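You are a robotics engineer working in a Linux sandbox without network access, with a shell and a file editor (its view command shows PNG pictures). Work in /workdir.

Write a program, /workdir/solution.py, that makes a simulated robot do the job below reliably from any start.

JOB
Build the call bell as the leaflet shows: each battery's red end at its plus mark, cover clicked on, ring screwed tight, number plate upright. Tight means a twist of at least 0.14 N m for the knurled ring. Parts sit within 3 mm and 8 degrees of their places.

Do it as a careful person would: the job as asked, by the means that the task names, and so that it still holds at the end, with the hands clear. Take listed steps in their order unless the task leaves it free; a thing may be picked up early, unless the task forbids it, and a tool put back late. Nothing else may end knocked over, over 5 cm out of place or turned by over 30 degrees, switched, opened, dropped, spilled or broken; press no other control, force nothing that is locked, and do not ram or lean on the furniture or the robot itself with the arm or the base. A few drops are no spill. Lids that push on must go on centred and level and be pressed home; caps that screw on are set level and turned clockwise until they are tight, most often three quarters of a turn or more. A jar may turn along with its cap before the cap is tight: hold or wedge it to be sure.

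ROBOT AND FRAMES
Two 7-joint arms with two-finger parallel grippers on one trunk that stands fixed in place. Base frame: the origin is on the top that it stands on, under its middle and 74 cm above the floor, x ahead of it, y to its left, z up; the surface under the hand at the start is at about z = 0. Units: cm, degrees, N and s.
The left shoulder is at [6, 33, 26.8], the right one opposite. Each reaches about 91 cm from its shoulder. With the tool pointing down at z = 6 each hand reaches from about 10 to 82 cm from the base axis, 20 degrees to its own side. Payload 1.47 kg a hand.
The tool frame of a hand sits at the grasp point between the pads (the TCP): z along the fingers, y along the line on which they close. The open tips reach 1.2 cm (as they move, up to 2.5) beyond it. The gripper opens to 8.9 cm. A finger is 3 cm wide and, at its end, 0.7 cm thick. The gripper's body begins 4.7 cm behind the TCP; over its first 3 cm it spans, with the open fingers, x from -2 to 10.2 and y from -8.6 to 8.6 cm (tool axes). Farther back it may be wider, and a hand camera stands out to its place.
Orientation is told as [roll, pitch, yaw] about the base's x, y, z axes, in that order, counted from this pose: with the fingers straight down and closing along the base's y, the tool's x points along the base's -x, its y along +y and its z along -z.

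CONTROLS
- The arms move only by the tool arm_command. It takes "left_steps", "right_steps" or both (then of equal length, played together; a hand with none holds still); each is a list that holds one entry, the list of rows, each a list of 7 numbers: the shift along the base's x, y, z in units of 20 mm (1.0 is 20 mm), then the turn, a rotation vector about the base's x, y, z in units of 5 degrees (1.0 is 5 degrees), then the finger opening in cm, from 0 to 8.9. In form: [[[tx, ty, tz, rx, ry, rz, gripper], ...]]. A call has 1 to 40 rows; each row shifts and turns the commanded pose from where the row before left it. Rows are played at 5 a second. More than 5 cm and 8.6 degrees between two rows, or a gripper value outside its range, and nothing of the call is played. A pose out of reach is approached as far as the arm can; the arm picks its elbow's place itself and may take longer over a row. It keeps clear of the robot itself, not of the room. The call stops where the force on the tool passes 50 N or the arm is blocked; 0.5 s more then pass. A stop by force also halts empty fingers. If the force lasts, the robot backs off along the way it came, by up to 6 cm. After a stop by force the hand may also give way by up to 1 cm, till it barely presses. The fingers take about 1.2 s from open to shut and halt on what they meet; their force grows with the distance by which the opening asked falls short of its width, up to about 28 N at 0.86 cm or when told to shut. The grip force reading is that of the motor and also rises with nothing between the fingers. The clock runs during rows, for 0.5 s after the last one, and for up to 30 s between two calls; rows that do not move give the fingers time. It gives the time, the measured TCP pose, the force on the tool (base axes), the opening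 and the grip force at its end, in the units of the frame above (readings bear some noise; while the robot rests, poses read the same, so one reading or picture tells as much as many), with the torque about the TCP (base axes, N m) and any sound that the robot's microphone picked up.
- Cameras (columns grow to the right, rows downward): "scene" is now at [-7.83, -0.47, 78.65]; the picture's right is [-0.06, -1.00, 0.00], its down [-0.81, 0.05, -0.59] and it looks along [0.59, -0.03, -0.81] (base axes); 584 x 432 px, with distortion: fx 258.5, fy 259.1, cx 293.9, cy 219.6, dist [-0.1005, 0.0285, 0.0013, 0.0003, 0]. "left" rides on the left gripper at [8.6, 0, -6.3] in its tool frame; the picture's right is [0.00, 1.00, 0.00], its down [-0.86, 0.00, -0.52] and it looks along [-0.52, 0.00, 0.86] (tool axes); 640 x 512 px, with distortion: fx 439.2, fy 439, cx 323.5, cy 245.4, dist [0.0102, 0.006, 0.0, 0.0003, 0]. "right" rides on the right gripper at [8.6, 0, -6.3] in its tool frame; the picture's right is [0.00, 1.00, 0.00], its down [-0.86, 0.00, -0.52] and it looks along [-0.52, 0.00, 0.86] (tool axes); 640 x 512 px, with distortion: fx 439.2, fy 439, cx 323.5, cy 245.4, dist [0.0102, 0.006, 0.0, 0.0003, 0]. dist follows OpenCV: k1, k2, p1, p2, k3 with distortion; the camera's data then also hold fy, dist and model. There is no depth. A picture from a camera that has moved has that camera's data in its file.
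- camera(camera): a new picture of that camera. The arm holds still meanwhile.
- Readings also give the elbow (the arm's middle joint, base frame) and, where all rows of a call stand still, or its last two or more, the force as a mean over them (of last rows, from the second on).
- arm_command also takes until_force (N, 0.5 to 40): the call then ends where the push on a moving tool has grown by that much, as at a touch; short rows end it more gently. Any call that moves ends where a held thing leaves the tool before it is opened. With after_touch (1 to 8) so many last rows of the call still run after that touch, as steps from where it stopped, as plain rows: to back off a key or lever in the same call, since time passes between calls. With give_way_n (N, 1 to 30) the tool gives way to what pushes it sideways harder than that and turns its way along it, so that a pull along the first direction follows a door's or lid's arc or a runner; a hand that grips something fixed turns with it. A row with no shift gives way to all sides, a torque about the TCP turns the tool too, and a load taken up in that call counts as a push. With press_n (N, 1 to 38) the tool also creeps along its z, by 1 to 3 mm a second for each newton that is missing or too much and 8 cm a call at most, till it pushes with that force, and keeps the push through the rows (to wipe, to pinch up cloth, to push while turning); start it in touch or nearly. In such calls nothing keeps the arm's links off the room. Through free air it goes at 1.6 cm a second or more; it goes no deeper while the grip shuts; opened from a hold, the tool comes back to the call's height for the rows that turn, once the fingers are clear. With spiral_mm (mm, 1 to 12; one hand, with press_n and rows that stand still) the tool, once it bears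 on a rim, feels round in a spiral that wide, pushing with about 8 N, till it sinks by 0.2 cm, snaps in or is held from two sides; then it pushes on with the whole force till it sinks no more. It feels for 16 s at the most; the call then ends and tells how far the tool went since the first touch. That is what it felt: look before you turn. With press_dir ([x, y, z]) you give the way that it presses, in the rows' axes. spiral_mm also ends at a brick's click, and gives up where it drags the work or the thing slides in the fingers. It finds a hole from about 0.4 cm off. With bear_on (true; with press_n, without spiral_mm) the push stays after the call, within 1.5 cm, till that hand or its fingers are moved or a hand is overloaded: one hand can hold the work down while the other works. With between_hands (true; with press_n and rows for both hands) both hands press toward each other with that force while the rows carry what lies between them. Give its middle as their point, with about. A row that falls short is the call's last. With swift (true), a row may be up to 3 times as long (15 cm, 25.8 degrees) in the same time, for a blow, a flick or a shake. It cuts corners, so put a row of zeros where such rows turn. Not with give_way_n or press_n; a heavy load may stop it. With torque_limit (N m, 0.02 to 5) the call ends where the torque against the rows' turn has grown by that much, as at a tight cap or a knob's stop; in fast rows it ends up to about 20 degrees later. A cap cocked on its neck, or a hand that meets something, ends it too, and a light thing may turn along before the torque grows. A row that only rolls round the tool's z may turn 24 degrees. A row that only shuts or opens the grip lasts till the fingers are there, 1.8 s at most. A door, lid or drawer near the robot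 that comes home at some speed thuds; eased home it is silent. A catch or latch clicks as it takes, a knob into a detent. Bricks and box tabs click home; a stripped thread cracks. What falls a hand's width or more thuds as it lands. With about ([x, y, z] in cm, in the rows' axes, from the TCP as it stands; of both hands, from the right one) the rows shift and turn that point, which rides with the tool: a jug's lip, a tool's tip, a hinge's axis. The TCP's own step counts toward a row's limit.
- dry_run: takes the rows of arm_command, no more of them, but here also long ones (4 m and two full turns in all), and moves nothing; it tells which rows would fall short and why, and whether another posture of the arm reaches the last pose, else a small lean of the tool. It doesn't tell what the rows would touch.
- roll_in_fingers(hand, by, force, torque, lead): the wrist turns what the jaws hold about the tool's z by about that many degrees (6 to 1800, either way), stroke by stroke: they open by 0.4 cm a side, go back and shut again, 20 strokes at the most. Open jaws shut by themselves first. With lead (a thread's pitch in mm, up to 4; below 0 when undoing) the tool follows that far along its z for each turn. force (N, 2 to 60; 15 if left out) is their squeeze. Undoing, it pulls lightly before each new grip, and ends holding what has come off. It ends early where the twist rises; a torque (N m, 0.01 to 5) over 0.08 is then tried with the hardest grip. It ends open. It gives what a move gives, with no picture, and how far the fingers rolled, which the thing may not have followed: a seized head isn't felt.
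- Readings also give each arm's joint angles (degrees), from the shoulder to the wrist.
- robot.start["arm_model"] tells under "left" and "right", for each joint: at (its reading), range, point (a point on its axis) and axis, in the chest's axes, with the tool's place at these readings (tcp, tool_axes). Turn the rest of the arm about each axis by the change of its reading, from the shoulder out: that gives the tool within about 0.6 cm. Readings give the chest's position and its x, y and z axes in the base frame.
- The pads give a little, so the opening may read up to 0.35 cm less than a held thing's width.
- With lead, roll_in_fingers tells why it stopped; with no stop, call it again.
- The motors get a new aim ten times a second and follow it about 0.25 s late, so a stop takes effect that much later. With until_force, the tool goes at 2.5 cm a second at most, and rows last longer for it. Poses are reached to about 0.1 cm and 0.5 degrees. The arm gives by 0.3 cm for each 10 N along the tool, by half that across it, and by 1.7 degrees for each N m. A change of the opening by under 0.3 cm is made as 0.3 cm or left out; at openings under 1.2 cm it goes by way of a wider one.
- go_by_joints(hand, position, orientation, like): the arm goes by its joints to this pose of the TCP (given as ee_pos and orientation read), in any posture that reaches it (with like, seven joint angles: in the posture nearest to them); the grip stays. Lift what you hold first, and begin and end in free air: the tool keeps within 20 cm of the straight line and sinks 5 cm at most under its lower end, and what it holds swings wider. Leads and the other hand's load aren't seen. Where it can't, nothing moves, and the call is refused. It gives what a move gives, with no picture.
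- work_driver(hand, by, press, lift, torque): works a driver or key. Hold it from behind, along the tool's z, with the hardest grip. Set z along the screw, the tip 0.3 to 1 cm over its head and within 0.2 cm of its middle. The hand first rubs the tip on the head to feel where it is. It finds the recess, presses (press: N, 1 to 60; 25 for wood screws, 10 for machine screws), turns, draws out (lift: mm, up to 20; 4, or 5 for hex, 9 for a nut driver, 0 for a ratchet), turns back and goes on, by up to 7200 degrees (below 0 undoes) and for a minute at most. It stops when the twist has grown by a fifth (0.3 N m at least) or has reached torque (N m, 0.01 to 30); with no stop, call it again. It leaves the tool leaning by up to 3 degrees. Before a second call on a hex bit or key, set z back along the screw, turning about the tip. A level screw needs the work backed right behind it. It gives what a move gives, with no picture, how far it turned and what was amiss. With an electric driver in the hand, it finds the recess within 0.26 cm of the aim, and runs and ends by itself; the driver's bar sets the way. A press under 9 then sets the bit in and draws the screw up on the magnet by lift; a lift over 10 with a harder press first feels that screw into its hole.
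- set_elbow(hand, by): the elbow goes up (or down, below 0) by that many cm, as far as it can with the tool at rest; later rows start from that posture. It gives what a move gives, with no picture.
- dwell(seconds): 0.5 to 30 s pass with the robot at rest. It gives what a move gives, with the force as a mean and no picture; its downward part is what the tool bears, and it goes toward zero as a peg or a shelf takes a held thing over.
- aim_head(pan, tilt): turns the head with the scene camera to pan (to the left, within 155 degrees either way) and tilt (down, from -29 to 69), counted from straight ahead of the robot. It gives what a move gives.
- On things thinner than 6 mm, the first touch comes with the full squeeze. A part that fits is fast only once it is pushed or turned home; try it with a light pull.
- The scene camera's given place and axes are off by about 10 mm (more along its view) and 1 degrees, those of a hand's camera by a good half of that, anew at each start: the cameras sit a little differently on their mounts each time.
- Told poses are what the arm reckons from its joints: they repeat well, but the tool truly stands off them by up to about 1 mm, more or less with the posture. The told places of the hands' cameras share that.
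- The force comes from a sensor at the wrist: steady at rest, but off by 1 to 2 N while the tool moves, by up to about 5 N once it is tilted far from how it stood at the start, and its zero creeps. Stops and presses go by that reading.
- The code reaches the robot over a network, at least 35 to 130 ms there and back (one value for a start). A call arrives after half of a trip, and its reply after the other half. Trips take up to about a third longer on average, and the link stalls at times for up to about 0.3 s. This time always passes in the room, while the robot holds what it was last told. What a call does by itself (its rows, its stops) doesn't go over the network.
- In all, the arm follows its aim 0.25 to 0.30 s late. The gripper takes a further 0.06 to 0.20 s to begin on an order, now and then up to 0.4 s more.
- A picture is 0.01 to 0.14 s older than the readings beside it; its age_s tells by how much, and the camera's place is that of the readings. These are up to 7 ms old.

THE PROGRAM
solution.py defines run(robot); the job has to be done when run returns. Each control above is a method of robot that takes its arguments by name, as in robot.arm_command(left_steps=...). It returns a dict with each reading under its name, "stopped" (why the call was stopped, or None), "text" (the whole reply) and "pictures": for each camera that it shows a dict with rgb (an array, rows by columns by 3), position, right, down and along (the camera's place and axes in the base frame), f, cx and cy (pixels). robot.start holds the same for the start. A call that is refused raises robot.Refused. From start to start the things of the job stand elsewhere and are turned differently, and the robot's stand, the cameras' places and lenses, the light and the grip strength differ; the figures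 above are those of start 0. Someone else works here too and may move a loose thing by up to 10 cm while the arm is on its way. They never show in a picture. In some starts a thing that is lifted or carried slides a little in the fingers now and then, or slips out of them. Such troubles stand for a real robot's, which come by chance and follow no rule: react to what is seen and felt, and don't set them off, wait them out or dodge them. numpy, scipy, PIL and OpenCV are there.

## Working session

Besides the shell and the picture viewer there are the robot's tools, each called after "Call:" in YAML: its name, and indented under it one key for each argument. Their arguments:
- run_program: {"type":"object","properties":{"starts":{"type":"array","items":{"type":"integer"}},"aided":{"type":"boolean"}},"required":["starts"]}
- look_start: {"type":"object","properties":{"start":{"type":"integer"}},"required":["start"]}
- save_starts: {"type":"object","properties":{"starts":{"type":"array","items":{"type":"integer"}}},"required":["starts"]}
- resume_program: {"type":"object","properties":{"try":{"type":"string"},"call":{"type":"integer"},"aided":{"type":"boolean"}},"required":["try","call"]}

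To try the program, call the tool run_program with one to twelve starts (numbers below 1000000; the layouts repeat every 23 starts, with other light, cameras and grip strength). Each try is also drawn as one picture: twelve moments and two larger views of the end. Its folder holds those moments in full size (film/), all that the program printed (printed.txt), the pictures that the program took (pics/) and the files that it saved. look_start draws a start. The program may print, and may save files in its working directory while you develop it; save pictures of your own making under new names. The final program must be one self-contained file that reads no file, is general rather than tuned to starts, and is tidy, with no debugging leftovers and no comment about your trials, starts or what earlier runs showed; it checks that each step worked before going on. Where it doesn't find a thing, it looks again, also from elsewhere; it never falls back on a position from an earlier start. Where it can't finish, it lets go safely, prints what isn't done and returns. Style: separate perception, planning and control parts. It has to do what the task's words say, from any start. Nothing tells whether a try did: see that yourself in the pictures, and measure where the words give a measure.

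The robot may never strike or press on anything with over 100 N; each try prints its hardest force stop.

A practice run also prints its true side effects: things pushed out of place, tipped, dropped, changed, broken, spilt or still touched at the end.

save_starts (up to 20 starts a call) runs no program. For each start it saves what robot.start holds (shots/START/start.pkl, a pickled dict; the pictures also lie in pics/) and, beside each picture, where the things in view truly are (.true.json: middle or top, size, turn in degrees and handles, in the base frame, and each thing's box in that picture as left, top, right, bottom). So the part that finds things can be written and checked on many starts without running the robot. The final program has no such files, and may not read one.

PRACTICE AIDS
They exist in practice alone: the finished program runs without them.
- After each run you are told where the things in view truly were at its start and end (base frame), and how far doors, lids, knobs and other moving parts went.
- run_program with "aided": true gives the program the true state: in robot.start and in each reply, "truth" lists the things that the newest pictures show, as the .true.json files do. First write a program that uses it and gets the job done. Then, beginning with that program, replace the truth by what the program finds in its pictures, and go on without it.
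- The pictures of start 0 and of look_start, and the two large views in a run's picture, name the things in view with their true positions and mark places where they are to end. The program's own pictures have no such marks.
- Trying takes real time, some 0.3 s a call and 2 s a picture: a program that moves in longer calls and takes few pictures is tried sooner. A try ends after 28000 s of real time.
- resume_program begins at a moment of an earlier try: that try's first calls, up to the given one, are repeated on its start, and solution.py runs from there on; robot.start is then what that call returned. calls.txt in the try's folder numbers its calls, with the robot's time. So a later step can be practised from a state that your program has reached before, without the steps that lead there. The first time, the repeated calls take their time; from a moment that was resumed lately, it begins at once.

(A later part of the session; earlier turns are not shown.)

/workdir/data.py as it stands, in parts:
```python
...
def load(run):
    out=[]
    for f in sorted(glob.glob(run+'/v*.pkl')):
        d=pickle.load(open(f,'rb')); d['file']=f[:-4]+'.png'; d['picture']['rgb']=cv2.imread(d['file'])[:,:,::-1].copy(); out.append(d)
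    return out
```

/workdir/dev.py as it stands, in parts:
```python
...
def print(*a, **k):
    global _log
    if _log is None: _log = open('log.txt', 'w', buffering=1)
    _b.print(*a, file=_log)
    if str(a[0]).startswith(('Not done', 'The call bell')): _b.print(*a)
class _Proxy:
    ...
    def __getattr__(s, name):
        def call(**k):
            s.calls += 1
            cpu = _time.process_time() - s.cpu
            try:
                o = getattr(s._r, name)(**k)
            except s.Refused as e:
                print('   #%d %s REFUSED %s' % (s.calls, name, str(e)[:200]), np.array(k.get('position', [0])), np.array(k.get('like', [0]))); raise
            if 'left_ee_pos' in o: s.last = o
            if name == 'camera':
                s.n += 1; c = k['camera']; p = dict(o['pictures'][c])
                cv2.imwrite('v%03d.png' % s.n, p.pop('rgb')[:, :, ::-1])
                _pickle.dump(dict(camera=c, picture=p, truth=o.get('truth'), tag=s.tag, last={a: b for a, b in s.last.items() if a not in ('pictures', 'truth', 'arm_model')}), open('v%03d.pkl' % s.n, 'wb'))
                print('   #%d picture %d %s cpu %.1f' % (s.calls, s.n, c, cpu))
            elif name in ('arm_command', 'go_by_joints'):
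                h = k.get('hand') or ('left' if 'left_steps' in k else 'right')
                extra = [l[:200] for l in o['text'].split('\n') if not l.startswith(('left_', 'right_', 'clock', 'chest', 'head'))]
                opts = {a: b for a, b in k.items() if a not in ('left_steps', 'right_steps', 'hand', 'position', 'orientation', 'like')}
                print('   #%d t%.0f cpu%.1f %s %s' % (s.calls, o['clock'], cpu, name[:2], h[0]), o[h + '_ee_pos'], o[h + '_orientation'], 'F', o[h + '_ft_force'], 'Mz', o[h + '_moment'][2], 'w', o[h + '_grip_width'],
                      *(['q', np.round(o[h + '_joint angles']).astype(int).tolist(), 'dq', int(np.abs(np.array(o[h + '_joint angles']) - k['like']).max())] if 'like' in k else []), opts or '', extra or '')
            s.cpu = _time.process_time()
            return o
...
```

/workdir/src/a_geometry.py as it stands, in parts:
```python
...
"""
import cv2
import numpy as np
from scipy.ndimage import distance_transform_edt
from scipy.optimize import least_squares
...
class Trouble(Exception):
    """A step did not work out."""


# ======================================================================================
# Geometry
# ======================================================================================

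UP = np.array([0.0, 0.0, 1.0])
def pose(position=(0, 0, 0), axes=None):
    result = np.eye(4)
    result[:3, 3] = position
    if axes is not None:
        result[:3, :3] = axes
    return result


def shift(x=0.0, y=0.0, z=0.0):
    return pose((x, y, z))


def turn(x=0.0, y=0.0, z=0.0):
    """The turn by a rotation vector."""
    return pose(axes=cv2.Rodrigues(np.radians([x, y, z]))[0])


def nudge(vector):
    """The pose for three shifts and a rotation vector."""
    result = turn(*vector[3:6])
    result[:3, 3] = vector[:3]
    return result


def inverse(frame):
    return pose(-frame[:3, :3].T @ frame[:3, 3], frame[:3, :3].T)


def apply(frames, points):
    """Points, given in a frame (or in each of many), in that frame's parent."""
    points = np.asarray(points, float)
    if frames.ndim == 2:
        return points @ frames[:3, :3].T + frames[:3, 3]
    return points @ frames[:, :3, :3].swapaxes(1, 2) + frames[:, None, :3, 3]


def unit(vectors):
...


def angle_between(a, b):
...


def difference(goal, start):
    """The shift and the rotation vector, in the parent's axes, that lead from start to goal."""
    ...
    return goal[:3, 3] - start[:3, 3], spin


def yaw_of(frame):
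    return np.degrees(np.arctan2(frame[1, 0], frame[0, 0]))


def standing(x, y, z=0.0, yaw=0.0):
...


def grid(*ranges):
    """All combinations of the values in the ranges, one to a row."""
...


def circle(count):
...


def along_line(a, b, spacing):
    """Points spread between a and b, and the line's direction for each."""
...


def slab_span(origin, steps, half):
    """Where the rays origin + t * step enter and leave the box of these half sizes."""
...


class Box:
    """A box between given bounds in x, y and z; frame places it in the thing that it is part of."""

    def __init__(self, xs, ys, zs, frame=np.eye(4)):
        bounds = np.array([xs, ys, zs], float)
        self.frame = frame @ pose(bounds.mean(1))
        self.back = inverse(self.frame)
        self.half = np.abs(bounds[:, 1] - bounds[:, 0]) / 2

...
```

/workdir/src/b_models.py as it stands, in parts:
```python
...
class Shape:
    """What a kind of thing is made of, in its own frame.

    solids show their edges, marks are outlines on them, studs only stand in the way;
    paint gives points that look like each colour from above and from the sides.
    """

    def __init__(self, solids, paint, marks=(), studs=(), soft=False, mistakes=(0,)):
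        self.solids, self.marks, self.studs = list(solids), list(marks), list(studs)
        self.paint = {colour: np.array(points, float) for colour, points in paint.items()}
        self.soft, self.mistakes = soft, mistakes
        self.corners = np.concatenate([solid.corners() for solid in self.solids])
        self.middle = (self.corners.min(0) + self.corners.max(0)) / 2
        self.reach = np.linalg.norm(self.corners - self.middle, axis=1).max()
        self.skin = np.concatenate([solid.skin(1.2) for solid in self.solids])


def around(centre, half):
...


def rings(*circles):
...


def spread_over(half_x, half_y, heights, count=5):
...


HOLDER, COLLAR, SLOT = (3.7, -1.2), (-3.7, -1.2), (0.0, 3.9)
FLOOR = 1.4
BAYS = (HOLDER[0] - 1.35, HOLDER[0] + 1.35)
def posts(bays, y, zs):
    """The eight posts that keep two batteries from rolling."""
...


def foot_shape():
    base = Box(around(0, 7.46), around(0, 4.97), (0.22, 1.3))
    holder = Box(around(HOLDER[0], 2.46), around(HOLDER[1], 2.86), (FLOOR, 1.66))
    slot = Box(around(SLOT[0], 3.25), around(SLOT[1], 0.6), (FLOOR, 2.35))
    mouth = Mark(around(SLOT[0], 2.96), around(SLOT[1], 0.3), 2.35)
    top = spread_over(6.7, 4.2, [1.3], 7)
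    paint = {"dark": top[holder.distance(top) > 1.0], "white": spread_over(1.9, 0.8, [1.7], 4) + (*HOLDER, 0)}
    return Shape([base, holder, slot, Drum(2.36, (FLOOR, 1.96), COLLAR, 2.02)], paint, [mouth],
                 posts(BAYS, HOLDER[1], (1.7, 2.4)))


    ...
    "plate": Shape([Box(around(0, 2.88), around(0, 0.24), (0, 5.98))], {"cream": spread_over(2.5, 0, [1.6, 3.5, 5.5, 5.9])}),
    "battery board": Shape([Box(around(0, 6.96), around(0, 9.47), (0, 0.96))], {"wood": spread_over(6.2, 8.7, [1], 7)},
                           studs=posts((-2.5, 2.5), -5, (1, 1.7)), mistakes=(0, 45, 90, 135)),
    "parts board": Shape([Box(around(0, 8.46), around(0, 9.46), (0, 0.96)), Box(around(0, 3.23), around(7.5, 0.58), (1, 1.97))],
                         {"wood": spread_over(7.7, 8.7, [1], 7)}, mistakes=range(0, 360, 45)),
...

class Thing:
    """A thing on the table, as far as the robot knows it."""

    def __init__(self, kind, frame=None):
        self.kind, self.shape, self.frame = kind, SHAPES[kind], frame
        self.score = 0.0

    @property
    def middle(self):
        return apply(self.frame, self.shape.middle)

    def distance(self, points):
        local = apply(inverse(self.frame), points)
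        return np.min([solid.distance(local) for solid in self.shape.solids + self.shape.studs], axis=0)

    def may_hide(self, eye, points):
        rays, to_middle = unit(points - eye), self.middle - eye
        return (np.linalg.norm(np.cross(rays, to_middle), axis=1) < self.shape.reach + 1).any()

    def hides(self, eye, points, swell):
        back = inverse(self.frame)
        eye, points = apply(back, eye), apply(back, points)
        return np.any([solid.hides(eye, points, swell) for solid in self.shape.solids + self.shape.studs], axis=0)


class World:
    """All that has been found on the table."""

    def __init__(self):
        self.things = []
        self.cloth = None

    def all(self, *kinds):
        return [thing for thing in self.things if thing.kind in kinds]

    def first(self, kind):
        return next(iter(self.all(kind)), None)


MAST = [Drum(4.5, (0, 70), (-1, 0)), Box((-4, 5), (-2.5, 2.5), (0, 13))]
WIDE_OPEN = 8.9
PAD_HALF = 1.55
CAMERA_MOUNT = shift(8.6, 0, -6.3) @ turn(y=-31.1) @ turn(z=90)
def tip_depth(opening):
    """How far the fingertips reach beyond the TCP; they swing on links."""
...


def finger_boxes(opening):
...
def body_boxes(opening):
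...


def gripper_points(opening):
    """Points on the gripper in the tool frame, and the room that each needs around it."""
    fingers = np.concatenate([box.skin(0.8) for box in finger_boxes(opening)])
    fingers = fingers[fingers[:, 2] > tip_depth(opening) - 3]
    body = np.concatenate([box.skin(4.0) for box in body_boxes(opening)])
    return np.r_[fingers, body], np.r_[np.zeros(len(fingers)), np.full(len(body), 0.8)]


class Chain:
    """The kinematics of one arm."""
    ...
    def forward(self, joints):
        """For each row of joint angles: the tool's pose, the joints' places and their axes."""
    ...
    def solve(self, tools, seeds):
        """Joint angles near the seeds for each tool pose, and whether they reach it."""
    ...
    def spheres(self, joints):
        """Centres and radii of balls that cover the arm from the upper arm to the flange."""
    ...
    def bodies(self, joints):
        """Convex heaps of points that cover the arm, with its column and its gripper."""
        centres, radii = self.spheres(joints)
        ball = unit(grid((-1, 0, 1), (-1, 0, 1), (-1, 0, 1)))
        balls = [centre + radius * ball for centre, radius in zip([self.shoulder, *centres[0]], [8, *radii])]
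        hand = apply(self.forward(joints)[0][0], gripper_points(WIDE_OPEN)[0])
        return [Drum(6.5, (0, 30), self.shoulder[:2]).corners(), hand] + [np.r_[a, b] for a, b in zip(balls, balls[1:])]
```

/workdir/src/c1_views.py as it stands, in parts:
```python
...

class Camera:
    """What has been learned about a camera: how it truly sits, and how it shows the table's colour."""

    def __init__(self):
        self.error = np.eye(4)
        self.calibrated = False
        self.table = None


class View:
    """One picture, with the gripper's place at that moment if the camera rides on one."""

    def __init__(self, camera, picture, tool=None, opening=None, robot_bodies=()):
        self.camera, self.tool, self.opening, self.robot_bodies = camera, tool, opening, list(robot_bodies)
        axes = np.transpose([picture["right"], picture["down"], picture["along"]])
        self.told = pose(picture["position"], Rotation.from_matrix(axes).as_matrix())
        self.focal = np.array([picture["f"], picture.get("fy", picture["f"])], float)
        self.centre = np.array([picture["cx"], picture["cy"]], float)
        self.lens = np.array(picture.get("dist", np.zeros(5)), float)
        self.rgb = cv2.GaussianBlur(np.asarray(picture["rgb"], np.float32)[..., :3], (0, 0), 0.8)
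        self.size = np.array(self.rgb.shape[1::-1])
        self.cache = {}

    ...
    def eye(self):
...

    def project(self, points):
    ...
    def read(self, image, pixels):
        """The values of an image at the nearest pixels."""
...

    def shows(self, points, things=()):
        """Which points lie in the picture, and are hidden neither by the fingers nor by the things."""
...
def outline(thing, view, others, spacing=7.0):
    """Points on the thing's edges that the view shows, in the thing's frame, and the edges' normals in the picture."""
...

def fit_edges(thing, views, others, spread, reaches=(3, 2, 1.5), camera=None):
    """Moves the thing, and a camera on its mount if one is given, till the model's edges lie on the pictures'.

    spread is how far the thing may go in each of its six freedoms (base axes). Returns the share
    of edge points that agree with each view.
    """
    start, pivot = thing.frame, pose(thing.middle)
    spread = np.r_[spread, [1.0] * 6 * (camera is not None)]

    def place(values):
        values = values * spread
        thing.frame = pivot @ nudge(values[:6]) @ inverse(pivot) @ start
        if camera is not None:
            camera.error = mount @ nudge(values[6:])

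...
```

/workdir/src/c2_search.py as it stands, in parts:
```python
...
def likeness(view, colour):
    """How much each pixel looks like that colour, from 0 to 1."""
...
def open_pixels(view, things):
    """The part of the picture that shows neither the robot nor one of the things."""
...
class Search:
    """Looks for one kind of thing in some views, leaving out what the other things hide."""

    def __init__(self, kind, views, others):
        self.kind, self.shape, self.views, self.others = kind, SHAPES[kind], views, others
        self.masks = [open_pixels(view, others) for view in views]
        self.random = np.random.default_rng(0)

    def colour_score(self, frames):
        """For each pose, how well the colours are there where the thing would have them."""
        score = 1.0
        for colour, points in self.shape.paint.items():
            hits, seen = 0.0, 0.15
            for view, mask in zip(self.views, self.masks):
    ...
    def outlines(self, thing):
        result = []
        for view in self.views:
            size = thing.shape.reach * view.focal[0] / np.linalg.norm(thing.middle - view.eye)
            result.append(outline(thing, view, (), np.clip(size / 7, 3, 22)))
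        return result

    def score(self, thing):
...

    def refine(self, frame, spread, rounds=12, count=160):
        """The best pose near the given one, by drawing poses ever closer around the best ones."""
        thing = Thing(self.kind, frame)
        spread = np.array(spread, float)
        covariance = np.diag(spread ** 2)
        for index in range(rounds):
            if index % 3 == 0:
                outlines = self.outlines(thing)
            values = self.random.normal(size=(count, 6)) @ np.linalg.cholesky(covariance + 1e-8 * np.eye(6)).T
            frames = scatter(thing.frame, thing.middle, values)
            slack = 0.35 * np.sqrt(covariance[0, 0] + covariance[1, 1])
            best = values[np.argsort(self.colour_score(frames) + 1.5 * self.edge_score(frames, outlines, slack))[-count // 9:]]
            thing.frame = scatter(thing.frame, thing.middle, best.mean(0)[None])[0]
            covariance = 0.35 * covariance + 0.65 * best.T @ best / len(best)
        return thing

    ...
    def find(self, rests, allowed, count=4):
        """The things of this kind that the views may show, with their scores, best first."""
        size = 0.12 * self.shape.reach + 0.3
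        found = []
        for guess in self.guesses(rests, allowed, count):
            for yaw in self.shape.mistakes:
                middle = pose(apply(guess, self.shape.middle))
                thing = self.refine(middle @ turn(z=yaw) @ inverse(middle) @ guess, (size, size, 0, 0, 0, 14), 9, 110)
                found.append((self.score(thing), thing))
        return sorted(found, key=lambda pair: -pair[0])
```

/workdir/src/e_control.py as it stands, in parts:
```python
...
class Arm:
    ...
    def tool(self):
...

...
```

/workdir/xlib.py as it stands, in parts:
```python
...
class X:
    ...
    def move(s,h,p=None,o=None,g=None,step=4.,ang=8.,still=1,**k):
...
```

View /workdir/v/a.png

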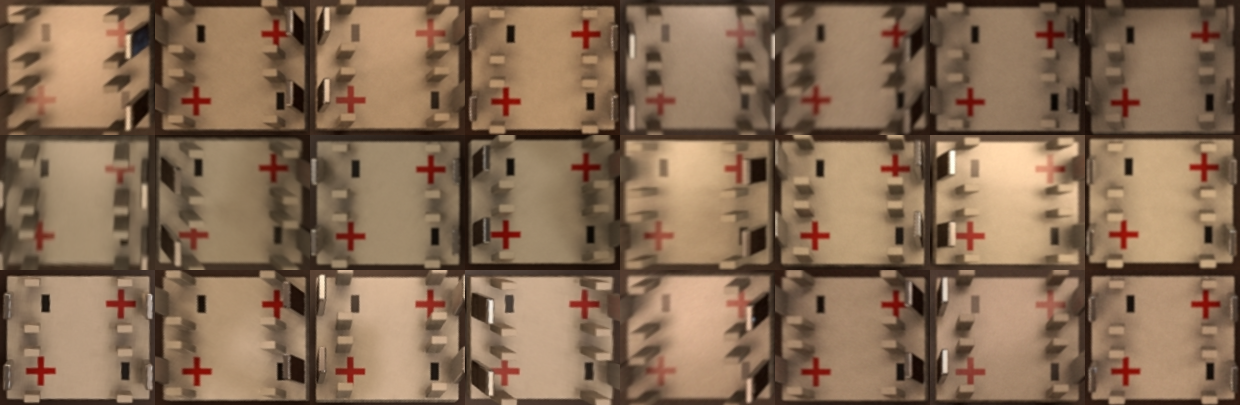

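```bash
cd /workdir && cp -r src src_v1 && python - <<'E'
import re
p='src/a_geometry.py'; s=open(p).read()
s=s.replace('''import cv2
import numpy as np
''','''import copy
from functools import lru_cache

import cv2
import numpy as np
''')
s=s.replace('''    """A step did not work out."""
''','''    """A step did not work out."""


class NoWay(Trouble):
    """The arm cannot get there; nothing has moved."""
''')
s=s.replace('''def yaw_of(frame):''','''def turned_about(point, spin, frame):
    """The frame turned about a point by a rotation vector."""
    return pose(point) @ turn(*spin) @ pose(-np.asarray(point)) @ frame


def yaw_of(frame):''')
i=s.index('class Box:'); 
s=s[:i]+'''class Solid:
    """A simple body; its frame places it in the thing that it is part of."""

    def __init__(self, frame):
        self.frame, self.back = frame, inverse(frame)

    def moved(self, frame):
        result = copy.copy(self)
        Solid.__init__(result, frame @ self.frame)
        return result


class Box(Solid):
    """A box between given bounds in x, y and z."""

    def __init__(self, xs, ys, zs):
        bounds = np.array([xs, ys, zs], float)
        super().__init__(pose(bounds.mean(1)))
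        self.half = np.abs(bounds[:, 1] - bounds[:, 0]) / 2

    def corners(self, swell=0.0):
        return apply(self.frame, grid(*[(-h, h) for h in self.half + swell]))

    def skin(self, spacing):
        """Points that cover the surface."""
        points = grid(*[np.linspace(-h, h, int(np.ceil(2 * h / spacing)) + 1) for h in self.half])
        return apply(self.frame, points[(np.abs(points) > self.half - 1e-6).any(1)])

    def distance(self, points):
        gap = np.abs(apply(self.back, points)) - self.half
        return np.linalg.norm(np.maximum(gap, 0), axis=-1) + np.minimum(gap.max(-1), 0)

    def hides(self, eye, points, swell):
        """Which points the box, grown by swell, hides from the eye."""
        origin = apply(self.back, eye)
        enter, leave = slab_span(origin, apply(self.back, points) - origin, self.half + swell)
        return (enter < leave) & (enter < 1) & (leave > 0)

    def edges(self, eye, spacing):
        """The edges that face the eye, as pairs of points and directions."""
        origin = apply(self.back, eye)
        lines = []
        for axis in range(3):
            i, j = (axis + 1) % 3, (axis + 2) % 3
            for a, b in grid((-1, 1), (-1, 1)):
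                if a * origin[i] > self.half[i] or b * origin[j] > self.half[j]:
                    ends = np.zeros((2, 3))
                    ends[:, [axis, i, j]] = [(-1, a, b), (1, a, b)]
                    lines.append(along_line(*apply(self.frame, ends * self.half), spacing))
        return lines


class Drum(Solid):
    """A cylinder along z, hollow if it has a bore."""

    def __init__(self, radius, zs, centre=(0, 0), bore=0.0):
        super().__init__(shift(*centre, np.mean(zs)))
        self.radius, self.bore, self.half = radius, bore, abs(zs[1] - zs[0]) / 2

    def corners(self):
        rim = self.radius * circle(32)
        return apply(self.frame, np.r_[rim - self.half * UP, rim + self.half * UP])

    def skin(self, spacing):
        rim = self.radius * circle(max(6, int(2 * np.pi * self.radius / spacing)))
        heights = np.linspace(-self.half, self.half, int(np.ceil(2 * self.half / spacing)) + 1)
        return apply(self.frame, np.concatenate([rim + height * UP for height in heights]))

    def distance(self, points):
        local = apply(self.back, points)
        side = np.hypot(local[..., 0], local[..., 1]) - self.radius
        end = np.abs(local[..., 2]) - self.half
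        return np.hypot(np.maximum(side, 0), np.maximum(end, 0)) + np.minimum(np.maximum(side, end), 0)

    def hides(self, eye, points, swell):
        origin = apply(self.back, eye)
        steps = apply(self.back, points) - origin
        enter, leave = slab_span(origin[2:], steps[:, 2:], self.half + swell)
        enter, leave = np.maximum(enter, 0), np.minimum(leave, 1)
        nearest = -(steps[:, :2] @ origin[:2]) / np.maximum((steps[:, :2] ** 2).sum(1), 1e-9)
        inner, first, last = (np.linalg.norm(origin[:2] + t[:, None] * steps[:, :2], axis=1)
                              for t in (np.clip(nearest, enter, leave), enter, leave))
        return (enter < leave) & (inner < self.radius + swell) & (np.maximum(first, last) > self.bore - swell)

    def edges(self, eye, spacing):
        origin = apply(self.back, eye)
        lines = []
        for side in (-1, 1):
            open_end = side * origin[2] > self.half
            for radius in (self.radius, self.bore) if open_end and self.bore else (self.radius,):
                out = circle(max(8, int(2 * np.pi * radius / spacing)))
                out = out[open_end | (out @ origin > radius)]
                lines.append((radius * out + side * self.half * UP, np.cross(UP, out)))
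        reach = np.hypot(*origin[:2])
        if reach > self.radius:
            for angle in np.arctan2(origin[1], origin[0]) + np.arccos(self.radius / reach) * np.array([-1, 1]):
                middle = self.radius * np.array([np.cos(angle), np.sin(angle), 0])
                lines.append(along_line(middle - self.half * UP, middle + self.half * UP, spacing))
        return [(apply(self.frame, points), directions @ self.frame[:3, :3].T) for points, directions in lines]


class Mark:
    """A flat, level outline that shows on a thing."""

    def __init__(self, xs, ys, z):
        self.points = np.array([(xs[0], ys[0], z), (xs[1], ys[0], z), (xs[1], ys[1], z), (xs[0], ys[1], z)], float)

    def edges(self, eye, spacing):
        return [along_line(a, b, spacing) for a, b in zip(self.points, np.roll(self.points, 1, 0))]


'''
open(p,'w').write(s)

p='src/b_models.py'; s=open(p).read()
s=s.replace('''    solids show their edges, marks are outlines on them, studs only stand in the way;
    paint gives points that look like each colour from above and from the sides.
    """

    def __init__(self, solids, paint, marks=(), studs=(), soft=False, mistakes=(0,)):
''','''    solids show their edges, marks are outlines on them, studs only stand in the way;
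    paint gives points that look like each colour from above and from the sides;
    a soft shape shows only its silhouette; mistakes are the turns by which a first guess may be off;
    a round shape has an axis, 0 for x or 2 for z.
    """

    def __init__(self, solids, paint, marks=(), studs=(), soft=False, mistakes=(0,), axis=None):
''').replace("self.soft, self.mistakes = soft, mistakes","self.soft, self.mistakes, self.axis = soft, mistakes, axis")
i=s.index('def foot_shape'); j=s.index('class Thing')
s=s[:i]+'''def foot_shape(fitted=()):
    """The foot with the parts that have been fitted to it, given as pairs of a shape and its seat."""
    base = Box(around(0, 7.46), around(0, 4.97), (0.22, 1.3))
    holder = Box(around(HOLDER[0], 2.46), around(HOLDER[1], 2.86), (FLOOR, 1.66))
    slot = Box(around(SLOT[0], 3.25), around(SLOT[1], 0.6), (FLOOR, 2.35))
    mouth = Mark(around(SLOT[0], 2.96), around(SLOT[1], 0.3), 2.35)
    solids, studs = [base, holder, slot, Drum(2.36, (FLOOR, 1.96), COLLAR, 2.02)], posts(BAYS, HOLDER[1], (1.7, 2.4))
    top = spread_over(6.7, 4.2, [1.3], 7)
    top = top[(holder.distance(top) > 1.0) & (np.linalg.norm(top[:, :2] - COLLAR, axis=1) > 3.0 * bool(fitted))]
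    paint = {"dark": top} if fitted else {"dark": top, "white": spread_over(1.9, 0.8, [1.7], 4) + (*HOLDER, 0)}
    for shape, seat in fitted:
        (solids if "grey" in shape.paint else studs).extend(solid.moved(seat) for solid in shape.solids)
        if "grey" in shape.paint:
            paint["grey"] = apply(seat, shape.paint["grey"])
    return Shape(solids, paint, [mouth], studs, mistakes=(0, 60, 120, 180, 240, 300) if fitted else (0,))


def battery_shape():
    """A battery that lies along x, with its red end ahead."""
    axle = shift(z=0.7) @ turn(y=90)
    paint = {"dark": apply(axle, rings((0.35, -2), (0.35, -1), (0.35, 0.1))), "red": apply(axle, rings((0.35, 1.4), (0.35, 2)))}
    return Shape([Drum(0.68, zs).moved(axle) for zs in ((-2.44, 0.83), (0.83, 2.44))], paint, axis=0)


def leaflet_shape():
    slope, length = np.degrees(np.arctan2(9.65, 26.5)), np.hypot(9.65, 26.5)
    sheets = [Box((-21, 21), (-0.05, 0.05), (-length, 0)).moved(shift(z=26.5) @ turn(x=side * slope)) for side in (-1, 1)]
    face = grid(np.linspace(-19.5, 19.5, 9), [0], np.linspace(-12.5, 12.5, 6))
    return Shape(sheets, {"print": np.concatenate([apply(sheet.frame, face) for sheet in sheets])})


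SHAPES = {
    "foot": foot_shape(),
    "battery": battery_shape(),
    "cover": Shape([Box(around(0, 2.78), around(0, 3.18), (0, 2.15))], {"grey": spread_over(2.4, 2.8, [2.15])},
                   mistakes=(0, 30, 60, 90, 120, 150)),
    "module": Shape([Drum(1.95, (0.08, 1.6)), Drum(0.29, (1.6, 2.0))], {"green": rings((1.65, 0.35), (1.65, 1.3), (1, 1))}, axis=2),
    "button": Shape([Drum(1.96, (0.03, 0.18)), Drum(1.56, (0.18, 1.44))], {"red": rings((1.7, 0.1), (1.3, 1.2), (1, 0.5))},
                    soft=True, axis=2),
    "ring": Shape([Drum(2.8, (0.03, 2.18), bore=1.65)], {"brass": rings((2.5, 0.4), (2.5, 1.9), (2.05, 2.15))}, axis=2),
    "plate": Shape([Box(around(0, 2.88), around(0, 0.24), (0, 5.98))], {"cream": spread_over(2.5, 0, [1.6, 3.5, 5.5, 5.9])}),
    "battery board": Shape([Box(around(0, 6.96), around(0, 9.47), (0, 0.96))], {"wood": spread_over(6.2, 8.7, [1], 7)},
                           studs=posts((-2.5, 2.5), -5, (1, 1.7)), mistakes=(0, 45, 90, 135)),
    "parts board": Shape([Box(around(0, 8.46), around(0, 9.46), (0, 0.96)), Box(around(0, 3.23), around(7.5, 0.58), (1, 1.97))],
                         {"wood": spread_over(7.7, 8.7, [1], 7)}, mistakes=range(0, 360, 45)),
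    "leaflet": leaflet_shape(),
}
PARTS = ("battery", "cover", "module", "button", "ring", "plate")
STAND = shift(0, 7.5, 1.0)


'''+s[j:]
s=s.replace('''        self.score = 0.0

    @property''','''        self.score = 0.0

    def at(self, frame):
        """The same thing in another pose."""
        result = copy.copy(self)
        result.frame = frame
        return result

    @property''')
s=s.replace('''    """All that has been found on the table."""

    def __init__(self):
        self.things = []
        self.cloth = None
''','''    """All that has been found on the table; up to the height unseen, there may be more."""

    def __init__(self):
        self.things = []
        self.cloth = None
        self.unseen = 28.0
''')
s=s.replace('''        return next(iter(self.all(kind)), None)
''','''        return next(iter(self.all(kind)), None)

    def besides(self, *things):
        return [thing for thing in self.things if thing not in things]
''')
s=s.replace('''def gripper_points(opening):
    """Points on the gripper in the tool frame, and the room that each needs around it."""
''','''@lru_cache
def fingertip_points(opening):
    """Points close together on the ends of the fingers, in the tool frame."""
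    points = np.concatenate([box.skin(0.27) for box in finger_boxes(opening)[::2]])
    return points[points[:, 2] > tip_depth(opening) - 1.4]


@lru_cache
def gripper_points(opening):
    """Points on the gripper in the tool frame, and the room that each needs around it."""
''')
open(p,'w').write(s)

p='src/c1_views.py'; s=open(p).read()
s=s.replace('''    def __init__(self):
        self.error = np.eye(4)
''','''    def __init__(self, mount=None):
        self.mount = mount
        self.error = np.eye(4)
''')
s=s.replace('''class Camera:
''','''def told_pose(picture):
    axes = np.transpose([picture["right"], picture["down"], picture["along"]])
    return pose(picture["position"], Rotation.from_matrix(axes).as_matrix())


class Camera:
''')
s=s.replace('''    def __init__(self, camera, picture, tool=None, opening=None, robot_bodies=()):
        self.camera, self.tool, self.opening, self.robot_bodies = camera, tool, opening, list(robot_bodies)
        axes = np.transpose([picture["right"], picture["down"], picture["along"]])
        self.told = pose(picture["position"], Rotation.from_matrix(axes).as_matrix())
''','''    def __init__(self, camera, picture, opening=None, robot_bodies=()):
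        self.camera, self.opening, self.robot_bodies = camera, opening, list(robot_bodies)
        self.told = told_pose(picture)
        self.tool = None if camera.mount is None else self.told @ inverse(camera.mount)
''')
s=s.replace('''reaches=(3, 2, 1.5), camera=None):''','''reaches=(3, 2, 1.5), axes=None, camera=None):''')
s=s.replace('''(base axes). Returns the share
    of edge points that agree with each view.
    """
    start, pivot = thing.frame, pose(thing.middle)''','''(along the base's axes or the given ones).
    Returns the share of edge points that agree with each view.
    """
    start, pivot = thing.frame, pose(thing.middle, axes)''')
open(p,'w').write(s)

p='src/c2_search.py'; s=open(p).read()
s=s.replace('''    """Looks for one kind of thing in some views, leaving out what the other things hide."""

    def __init__(self, kind, views, others):
        self.kind, self.shape, self.views, self.others = kind, SHAPES[kind], views, others
''','''    """Looks for a thing in some views, leaving out what the other things hide."""

    def __init__(self, thing, views, others):
        self.thing, self.shape, self.views = thing, thing.shape, views
''')
s=s.replace('''    def refine(self, frame, spread, rounds=12, count=160):''','''    def refine(self, frame, spread, rounds=12, count=160, axes=np.eye(3)):''')
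s=s.replace('''        thing = Thing(self.kind, frame)
        spread = np.array(spread, float)
        covariance = np.diag(spread ** 2)
''','''        thing = self.thing.at(frame)
        root = np.kron(np.eye(2), axes) * spread
        covariance = root @ root.T
''')
s=s.replace("slack = 0.35 * np.sqrt(covariance[0, 0] + covariance[1, 1])","slack = 0.32 * np.sqrt(np.trace(covariance[:3, :3]))")
s=s.replace('''                middle = pose(apply(guess, self.shape.middle))
                thing = self.refine(middle @ turn(z=yaw) @ inverse(middle) @ guess, (size, size, 0, 0, 0, 14), 9, 110)
                found.append((self.score(thing), thing))
        return sorted(found, key=lambda pair: -pair[0])''','''                start = turned_about(apply(guess, self.shape.middle), yaw * UP, guess)
                thing = self.refine(start, (size, size, 0, 0, 0, 14), 9, 110)
                thing.score = self.score(thing)
                found.append(thing)
        return sorted(found, key=lambda thing: -thing.score)''')
s=s.replace('"""The things of this kind that the views may show, with their scores, best first."""','"""Where the views may show the thing, best first."""')
open(p,'w').write(s)
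E
cat > src/c3_scene.py <<'E'
# ======================================================================================
# Perception: what stands where
# ======================================================================================

LEVELS = (0.0, 1.0)
CONVINCING = 0.55
ON_TABLE = (0.3, 0.3, 0.01, 0.03, 0.03, 2)


def table_colour(views):
    """The commonest colour of the top in front of the robot."""
    spots = grid(np.arange(12.0, 80), np.arange(-30.0, 35), [0])
    samples = []
    for view in views:
        pixels = view.project(spots)
        samples.append(view.read(view.rgb, pixels[view.read(open_pixels(view, ()), pixels) > 0]) + 1)
    samples = np.concatenate(samples)
    samples = samples[samples.sum(1) > 0.6 * np.median(samples.sum(1))]
    hues = np.log(samples[:, [0, 2]] / samples[:, 1:2])
    near = cKDTree(hues).query_ball_point(hues[::10], 0.05)
    return np.median(samples[max(near, key=len)], axis=0)


def within_reach(places):
    return (places[:, 0] > -12) & (np.linalg.norm(places[:, :2], axis=1) < 105) & (np.abs(places[:, 1]) < 68)


def search_for(thing, views, others, allowed=within_reach):
    """The convincing finds of a thing that lies on the table or, if it is a part, on a board; best first."""
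    rests = [shift(z=level) for level in (LEVELS if thing.kind in PARTS else LEVELS[:1])]
    found = []
    for find in Search(thing, views, others).find(rests, allowed):
        if find.score > CONVINCING - 0.15 * (thing.kind == "leaflet") and all(
                np.linalg.norm(find.middle - other.middle) > 0.55 * thing.shape.reach for other in found):
            found.append(find)
    return found


def find_boards(views, others):
    """The two boards: of all that look like one, the best two that do not overlap."""
    pairs = [(a, b) for a in search_for(Thing("battery board"), views, others) + [None]
             for b in search_for(Thing("parts board"), views, others) + [None]
             if a is None or b is None or np.linalg.norm(a.middle - b.middle) > 14]
    boards = [board for board in max(pairs, key=lambda pair: sum(b.score for b in pair if b)) if board]
    for board in boards:
        fit_edges(board, views, others, ON_TABLE)
    return boards


def face_cradles(board, views, others):
    """Turns the battery board so that its posts are on the side where the views show them."""
    feet = np.array([stud.frame[:3, 3] for stud in board.shape.studs])
    sides = [board.frame, board.frame @ turn(z=180)]
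    contrasts = []
    for frame in sides:
        values = [0.0]
        for view in views:
            patches = apply(frame, feet[:, None] + spread_over(0.45, 0.55, [-0.2], 7))
            shown = view.shows(patches.reshape(-1, 3), others).reshape(patches.shape[:2]).all(1)
            greys = np.log(view.read(view.rgb, view.project(patches[shown])).sum(-1) + 20)
            values += list(greys.std(1))
        contrasts.append(np.median(values))
    board.frame = sides[int(np.argmax(contrasts))]


def find_plate(board, views, others):
    """The plate in its stand, at either side of the parts board; the board is turned to match."""
    search = Search(Thing("plate"), views, others)
    tries = []
    for side in (board.frame, board.frame @ turn(z=180)):
        plate = search.refine(side @ STAND, (0.25, 0.25, 0, 1, 1, 1.5), 6)
        plate.score = search.score(plate)
        tries.append((plate, side))
    plate, board.frame = max(tries, key=lambda pair: pair[0].score)
    return plate if plate.score > 0.45 else None


def find_cloth(views, things):
    """Points that fill the room which the red cloth may take up, or None."""
    step = 1.25
    xs, ys = np.arange(0, 115, step), np.arange(-60, 75, step)
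    points = grid(xs, ys, np.arange(0.6, 13.5, step))
    votes, vetoes = np.zeros(len(points), bool), np.zeros(len(points), bool)
    for view in views:
        mask = cv2.morphologyEx(np.uint8(likeness(view, "cloth") > 0.5), cv2.MORPH_CLOSE, np.ones((11, 11)))
        pixels = view.project(points)
        shown = view.read(open_pixels(view, things), pixels) > 0
        votes |= shown & (view.read(mask, pixels) > 0)
        vetoes |= shown & (view.read(mask, pixels) == 0)
    filled = (votes & ~vetoes).reshape(len(xs), len(ys), -1)
    _, labels, stats, _ = cv2.connectedComponentsWithStats(np.uint8(filled[..., :2].any(2)))
    ground = (labels > 0) & (stats[labels, cv2.CC_STAT_AREA] * step ** 2 > 50)
    heights = 1.5 + 1.7 * step * distance_transform_edt(ground)
    filled &= ground[..., None] & (points[:, 2].reshape(filled.shape) < heights[..., None])
    return cKDTree(points[filled.ravel()]) if filled.any() else None


def find_plus_marks(foot, views):
    """For each battery bay, the way along the foot's y (1 or -1) to its red plus mark."""
    cross = np.r_[spread_over(0.4, 0, [1.7]), spread_over(0, 0.4, [1.7])]
    ways = []
    for bay in BAYS:
        redness = []
        for way in (-1, 1):
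            points = apply(foot.frame, cross + (bay, HOLDER[1] + 1.63 * way, 0))
            colours = np.concatenate([view.read(view.rgb, view.project(points[view.shows(points, [foot])])) for view in views])
            redness.append(np.median(colours[:, 0] - colours[:, 1]) if len(colours) else np.nan)
        if not abs(redness[1] - redness[0]) > 8:
            raise Trouble("the plus marks cannot be made out")
        ways.append(1 if redness[1] > redness[0] else -1)
    return ways


def calibrate(camera, foot, views, others):
    """Finds how a camera truly sits on its hand from several views of the foot; tells whether they agree."""
    corners = foot.shape.solids[0].corners()
    sightings = []
    for view in views:
        search = Search(foot, [view], others)
        seen = search.refine(foot.frame, (1.0, 1.0, 0.5, 0.5, 0.5, 4), 15)
        if fit_edges(seen, [view], others, (0.5, 0.5, 0.5, 1, 1, 2), (6, 4, 2, 1.5))[0] > 0.35:
            sightings.append((view, view.project(apply(seen.frame, corners))))
    if len(sightings) < max(3, len(views) - 1):
        return False

    def misses(values):
        camera.error, foot.frame = nudge(values[:6]), standing(values[6], values[7], 0, values[8])
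        return np.r_[np.ravel([view.project(apply(foot.frame, corners)) - pixels for view, pixels in sightings]) / 2, values[:6]]

    misses(least_squares(misses, [0, 0, 0, 0, 0, 0, *foot.frame[:2, 3], yaw_of(foot.frame)], loss="soft_l1").x)
    camera.calibrated = True
    shares = fit_edges(foot, views, others, (0.3, 0.3, 0.001, 0.001, 0.001, 2), (6, 4, 3, 2, 1.5), camera=camera)
    print("calibrate", shares, np.r_[difference(camera.error, np.eye(4))], foot.frame[:3, 3], yaw_of(foot.frame))  # DEV
    camera.calibrated = shares.min() > 0.25
    if not camera.calibrated:
        camera.error = np.eye(4)
    return camera.calibrated


def straightened(thing):
    """The pose of a thing; one that is round about its x is rolled so that its z points up."""
    if thing.shape.axis != 0:
        return thing.frame
    along = thing.frame[:3, 0]
    side = unit(np.cross(UP, along))
    return pose(thing.middle, np.c_[along, side, np.cross(along, side)]) @ pose(-thing.shape.middle)


def levelled(thing, levels):
    """The thing's pose if it lies flat at one of the levels, or None if it clearly does not."""
    frame = straightened(thing)
    tilt = angle_between(frame[:3, 2], UP)
    frame = turned_about(thing.middle, unit(np.cross(frame[:3, 2], UP)) * tilt, frame)
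    sink = min((level - frame[2, 3] for level in levels), key=abs)
    return shift(z=sink) @ frame if tilt < 7 and abs(sink) < 0.45 else None


def pin_down(thing, views, others, levels=LEVELS):
    """Fits a part in all its freedoms to close views, starting from its pose; returns its score in each view."""
    search = Search(thing, views, others)
    spread = np.array((0.5, 0.5, 0.1, 2, 2, 4) if thing.kind == "plate" else (0.5, 0.5, 0.5, 14, 14, 8))
    fits = []
    for scale in (1.0, 1.0, 1.3, 0.3):
        fit = search.refine(thing.frame, scale * spread, 15)
        fits.append((fit_edges(fit, views, others, (0.3, 0.3, 0.3, 4, 4, 4)).mean(), fit))
    share, best = max(fits, key=lambda pair: pair[0])
    frame = levelled(best, levels)
    if frame is not None:
        flat = thing.at(frame)
        if fit_edges(flat, views, others, (0.3, 0.3, 0.01, 0.05, 0.05, 3), (4, 3, 2, 1.5)).mean() > share - 0.12:
            best = flat
    thing.frame = straightened(best)
    return np.array([Search(thing, [view], others).score(thing) for view in views])


def fit_load(part, view):
    """Fits a part that the fingers hold; they let it slide and swing only between their pads. Returns its score."""
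    axes = view.tool[:3, :3]
    level = np.c_[unit(np.cross(axes[:, 1], UP)), axes[:, 1], UP]
    search = Search(part, [view], ())
    steady = part.at(part.frame)
    best = (fit_edges(steady, [view], (), (0.15, 0.05, 0.004, 0.1, 0.7, 0.3), (8, 5, 3, 2, 1.5), level)[0] + 0.1, steady)
    report = [best[0]]  # DEV
    for scale in (0.5, 1.0, 1.5):
        slid = search.refine(part.frame, scale * np.array((0.5, 0.04, 0.5, 0.5, 12, 0.5)), 15, axes=axes)
        share = fit_edges(slid, [view], (), (0.2, 0.05, 0.2, 0.3, 3, 0.3), axes=axes)[0]
        best = max(best, (share, slid), key=lambda pair: pair[0])
        report += [share]  # DEV
    change = np.r_[difference(inverse(view.tool) @ best[1].frame, inverse(view.tool) @ part.frame)]  # DEV
    part.frame = best[1].frame
    print("   load", part.kind, np.array(report), "change", change, "score %.2f" % search.score(part))  # DEV
    return search.score(part)


def follow_foot(foot, view, others):
    """Corrects the foot's pose by one close view; tells whether the view shows it about where it was."""
    fits = []
    for start in (foot.frame, Search(foot, [view], others).refine(foot.frame, (0.4, 0.4, 0, 0, 0, 2), 9).frame):
        fit = foot.at(start)
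        fits.append((fit_edges(fit, [view], others, (0.2, 0.2, 0.02, 0.08, 0.08, 1), (6, 4, 2, 1.5))[0] + 0.05 * (not fits), fit))
    share, fit = max(fits, key=lambda pair: pair[0])
    print("   foot", np.array([f[0] for f in fits]), "change", np.r_[difference(fit.frame, foot.frame)])  # DEV
    if share > 0.4:
        foot.frame = standing(*fit.frame[:2, 3], 0, yaw_of(fit.frame))
    return share > 0.4


E
```

```text
(no output)
```

```bash
cd /workdir && python - <<'E'
p='src/c2_search.py'; s=open(p).read()
s=s.replace('''    """Looks for a thing in some views, leaving out what the other things hide."""

    def __init__(self, thing, views, others):
        self.thing, self.shape, self.views = thing, thing.shape, views
''','''    """Looks for a thing in some views, leaving out the other things' pixels and what lies behind its supports."""

    def __init__(self, thing, views, others, supports=()):
        self.thing, self.shape, self.views, self.supports = thing, thing.shape, views, supports
''').replace("outline(thing, view, (), np.clip","outline(thing, view, self.supports, np.clip")
open(p,'w').write(s)
p='src/c3_scene.py'; s=open(p).read()
s=s.replace('''def search_for(thing, views, others, allowed=within_reach):''','''def search_for(thing, views, others, allowed=within_reach, levels=LEVELS):''')
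s=s.replace('''"""The convincing finds of a thing that lies on the table or, if it is a part, on a board; best first."""
    rests = [shift(z=level) for level in (LEVELS if thing.kind in PARTS else LEVELS[:1])]''','''"""The convincing finds of a thing that stands on the table or, if it is a part, at one of the levels; best first."""
    rests = [shift(z=level) for level in (levels if thing.kind in PARTS else [0.0])]''')
s=s.replace('''def levelled(thing, levels):
    """The thing's pose if it lies flat at one of the levels, or None if it clearly does not."""''','''def levelled(thing):
    """The thing's pose if it lies flat on the table or a board, or None if it clearly does not."""''').replace("for level in levels), key=abs)","for level in LEVELS), key=abs)")
s=s.replace('''def pin_down(thing, views, others, levels=LEVELS):''','''def pin_down(thing, views, others):''')
s=s.replace('''    search = Search(thing, views, others)
    spread = np.array((0.5''','''    supports = [other for other in others if other.kind == "foot" and other.distance(thing.middle) < 3.5]
    apart = [other for other in others if other not in supports]
    search = Search(thing, views, apart, supports)
    spread = np.array((0.5''')
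s=s.replace('''    frame = levelled(best, levels)
    if frame is not None:''','''    frame = levelled(best)
    if frame is not None and not any(foot.distance(best.frame[:3, 3]) < 0.3 for foot in supports):''')
s=s.replace("Search(thing, [view], others).score(thing) for view in views])","Search(thing, [view], apart, supports).score(thing) for view in views])")
open(p,'w').write(s)
E
cat > src/d_planning.py <<'E'
# ======================================================================================
# Planning: grips and seats
# ======================================================================================

DOWN = turn(x=180)
PICK_LIFT = 6.0


class Handling:
    """How a kind of part is held and put in.

    tips is the height of the fingertips above its bottom, entry the height above its seat at which it may
    first touch, push the most force with which the fingers put it in, pitches how awkward each lean of the hand is.
    """

    def __init__(self, tips, entry, push, headings=range(0, 360, 15), slides=(0.0,), pitches=None):
        self.tips, self.entry, self.push, self.headings, self.slides = tips, entry, push, headings, slides
        self.pitches = pitches or {0: 0, 12: 0.7, -12: 1.2, 24: 1.6, -24: 2.6, 35: 2.8, 46: 4.0}


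HANDLING = {
    "battery": Handling(0.14, 1.0, 18, (0, 180), (0.0, -0.5, 0.5), {25: 0, 34: 0.8, 17: 1, 44: 2, -25: 1.5, -17: 2}),
    "cover": Handling(0.6, 1.7, 18, (0, 90, 180, 270), (0.0, -1.0, 1.0)),
    "module": Handling(0.8, 0.6, 12),
    "button": Handling(0.45, 0.4, 0),
    "ring": Handling(0.75, 2.6, 9),
    "plate": Handling(3.6, 1.0, 16, (0, 180)),
}


def hand_pose(position, heading, pitch=0.0):
    """Fingers down with the camera towards heading; pitch leans the fingers to the camera's side."""
    return standing(*position, heading) @ turn(y=-pitch) @ DOWN


def fingertip_pose(pitch, opening, past):
    """The tool pose whose lowest fingertip corners are at height zero, so far past the z axis."""
    side = 1 if pitch >= 0 else -1
    return hand_pose((-side * past, 0, 0), 0, pitch) @ shift(side * PAD_HALF, 0, -tip_depth(opening))


class Grip:
    """A way to hold a part: hold is the part's pose in the tool frame."""

    def __init__(self, part, heading, pitch, slide):
        handling = HANDLING[part.kind]
        gripped = np.concatenate([solid.corners() for solid in part.shape.solids if solid.corners()[:, 2].max() > handling.tips])
        self.width = round(2 * np.abs(gripped @ turn(z=heading)[:3, 1]).max() + 0.06, 1)
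        self.wide, self.loose = self.width + (1.2 if part.kind == "battery" else 1.5), max(self.width + 0.55, 1.9)
        past = min(PAD_HALF * np.cos(np.radians(pitch)), 0.22 / np.tan(np.radians(max(abs(pitch), 1))))
        self.hold = inverse(turn(z=heading) @ shift(slide, 0, handling.tips) @ fingertip_pose(pitch, self.width, past))
        self.cost = handling.pitches[pitch] + 2 * abs(slide)


def grips(part):
    handling = HANDLING[part.kind]
    return [Grip(part, heading, pitch, slide)
            for heading in handling.headings for pitch in handling.pitches for slide in handling.slides]


def alike(part, frame):
    """All the poses in which a part looks as it does in the given one."""
    yaws = range(0, 360, 15) if part.shape.axis == 2 else (0, 180) if part.kind == "cover" else (0,)
    return [frame @ turn(z=yaw) for yaw in yaws]


def seats(plus_ways):
    """Where the parts belong on the foot; the ring's seat is the start of its thread."""
    return {"battery": [standing(bay, HOLDER[1], 1.7, 90 * way) for bay, way in zip(BAYS, plus_ways)],
            "cover": [shift(*HOLDER, FLOOR)], "module": [shift(*COLLAR, FLOOR)], "button": [shift(*COLLAR, 3.0)],
            "ring": [shift(*COLLAR, 1.9)], "plate": [shift(*SLOT, FLOOR)]}


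def misfit(part, frame):
    """How far a part is from a pose: sideways, in height, and in degrees."""
    offset = part.middle - part.at(frame).middle
    axis = part.shape.axis
    if axis is not None:
        angle = angle_between(part.frame[:3, axis], frame[:3, axis])
    else:
        angle = min(np.linalg.norm(difference(part.frame, each)[1]) for each in alike(part, frame))
    return np.linalg.norm(offset[:2]), offset[2], angle


# ======================================================================================
# Planning: postures and ways
# ======================================================================================

def effort(joints, start):
    """About how many seconds the way from start to each posture takes, with a charge on odd postures."""
    return np.abs(joints - start).max(-1) / 55 + np.abs(joints[..., 2]) / 40 + np.abs(joints[..., 4]) / 70


class Planner:
    """Finds postures and ways that keep clear of all that is known."""

    def __init__(self, world, arms):
        self.world, self.arms = world, arms

    def gaps(self, points, skip=()):
        """The distance from each point to the table or the nearest thing on it."""
        gaps = points[..., 2].copy()
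        for thing in self.world.besides(*skip):
            margin = 1.0 if thing.kind == "leaflet" else 0.0
            near = np.linalg.norm(points - thing.middle, axis=-1) - thing.shape.reach - margin < np.minimum(gaps, 12)
            gaps[near] = np.minimum(gaps[near], thing.distance(points[near]) - margin)
        if self.world.cloth is not None:
            low = gaps > points[..., 2] - 20
            gaps[low] = np.minimum(gaps[low], self.world.cloth.query(points[low], distance_upper_bound=12)[0])
        return gaps

    def robot_gaps(self, arm, points):
        """The distance from each point to the mast, the arms' columns and the other arm at its rest."""
        solids = MAST + [Drum(6.5, (0, 33), each.chain.shoulder[:2]) for each in self.arms]
        gaps = np.min([solid.distance(points) for solid in solids], axis=0)
        for other in self.arms:
            if other is not arm:
                centres, radii = other.chain.spheres(other.rest)
                hand = apply(other.chain.forward(other.rest)[0][0], [(0, 0, -9), (8, 0, -8), (0, 0, -1)])
                for centre, radius in zip(np.r_[centres[0], hand], np.r_[radii, 9, 4, 7]):
                    gaps = np.minimum(gaps, np.linalg.norm(points - centre, axis=-1) - radius)
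        return gaps

    def room(self, arm, joints, points, skip):
        """The room left in each posture around the arm and these points, which ride with its tool."""
        hand = apply(arm.chain.forward(joints)[0], points)
        centres, radii = arm.chain.spheres(joints)
        upper_arm = np.linalg.norm(hand[:, ::4, None] - centres[:, None, :2], axis=-1) - radii[:2]
        own = np.min([self.robot_gaps(arm, hand).min(1) - 1.0, upper_arm.min((1, 2)),
                      (self.robot_gaps(arm, centres[:, 3:]) - radii[3:]).min(1) + 1.0], axis=0)
        around_hand = np.minimum(self.gaps(hand, skip), hand[..., 2] - self.world.unseen).min(1)
        return np.min([around_hand, (self.gaps(centres, skip) - radii).min(1), 6 * own], axis=0)

    def travel_room(self, arm, joints):
        """The room left in each posture around the arm as it is, with its load."""
        points = list(gripper_points(round(arm.opening, 1)))
        if arm.load is not None:
            points.append(apply(arm.hold, arm.load.shape.skin[::2]))
        return self.room(arm, joints, np.concatenate(points), [arm.load])

    def raised(self, arm, joints, height):
        """The posture with the tool so much higher and a little closer, or None."""
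        tool = arm.chain.forward(joints)[0][0]
        out = (tool[:3, 3] - arm.chain.shoulder) * (1, 1, 0)
        inwards = -unit(out) * height * np.interp(np.linalg.norm(out), (20, 35, 55, 75), (-0.4, 0, 0, 0.45))
        found, reached = arm.chain.solve((pose(inwards + height * UP) @ tool)[None], joints)
        return found[0] if reached[0] and abs(found[0, 6] - joints[6]) < 90 else None

    def route(self, arm, goal):
        """Postures that lead to the goal, over higher ones where the direct way is not clear, or None."""
        heights = (0, 4, 9, 17, 27)
        ends = [[self.raised(arm, joints, h) if h else joints for h in heights] for joints in (arm.joints, goal)]
        for i, j in sorted(np.ndindex(5, 5), key=lambda pair: (max(pair), sum(pair))):
            if ends[0][i] is None or ends[1][j] is None:
                continue
            stops = [arm.joints] + [ends[0][i]] * (i > 0) + [ends[1][j]] * (j > 0) + [goal]
            path = np.concatenate([np.linspace(a, b, int(np.abs(b - a).max() / 3) + 3) for a, b in zip(stops, stops[1:])])
            room = self.travel_room(arm, path)
            places = arm.chain.forward(path)[0][:, :3, 3]
            allowed = [room[k] - 0.3 + 0.25 * np.linalg.norm(places - places[k], axis=1) for k in (0, -1)]
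            if (room >= np.minimum(3.5, np.minimum(*allowed))).all():
                return stops[1:]
        return None

    def viewpoints(self, arm, target, distance, earlier=(), tilts=(0, 16, 31, 44)):
        """Postures from which the hand camera sees the target, best first; earlier sights are not repeated."""
        aim = unit(np.array([0, -0.08 if arm.load is None else -0.3, 1.0]))
        tools = []
        for heading, tilt in grid(np.arange(0, 360, 15), tilts):
            tool = hand_pose((0, 0, 0), heading, 31 - tilt)
            camera = tool @ CAMERA_MOUNT
            tools.append(pose(target - distance * camera[:3, :3] @ aim - camera[:3, 3]) @ tool)
        joints, reached = arm.chain.postures(np.array(tools))
        joints, cameras = joints[reached], np.array(tools)[reached] @ CAMERA_MOUNT
        if not len(joints):
            return []
        cost = effort(joints, arm.joints)
        sights = target - cameras[:, :3, 3]
        for eye in earlier:
            cost += 0.2 * np.maximum(0, 42 - angle_between(sights, target - eye))
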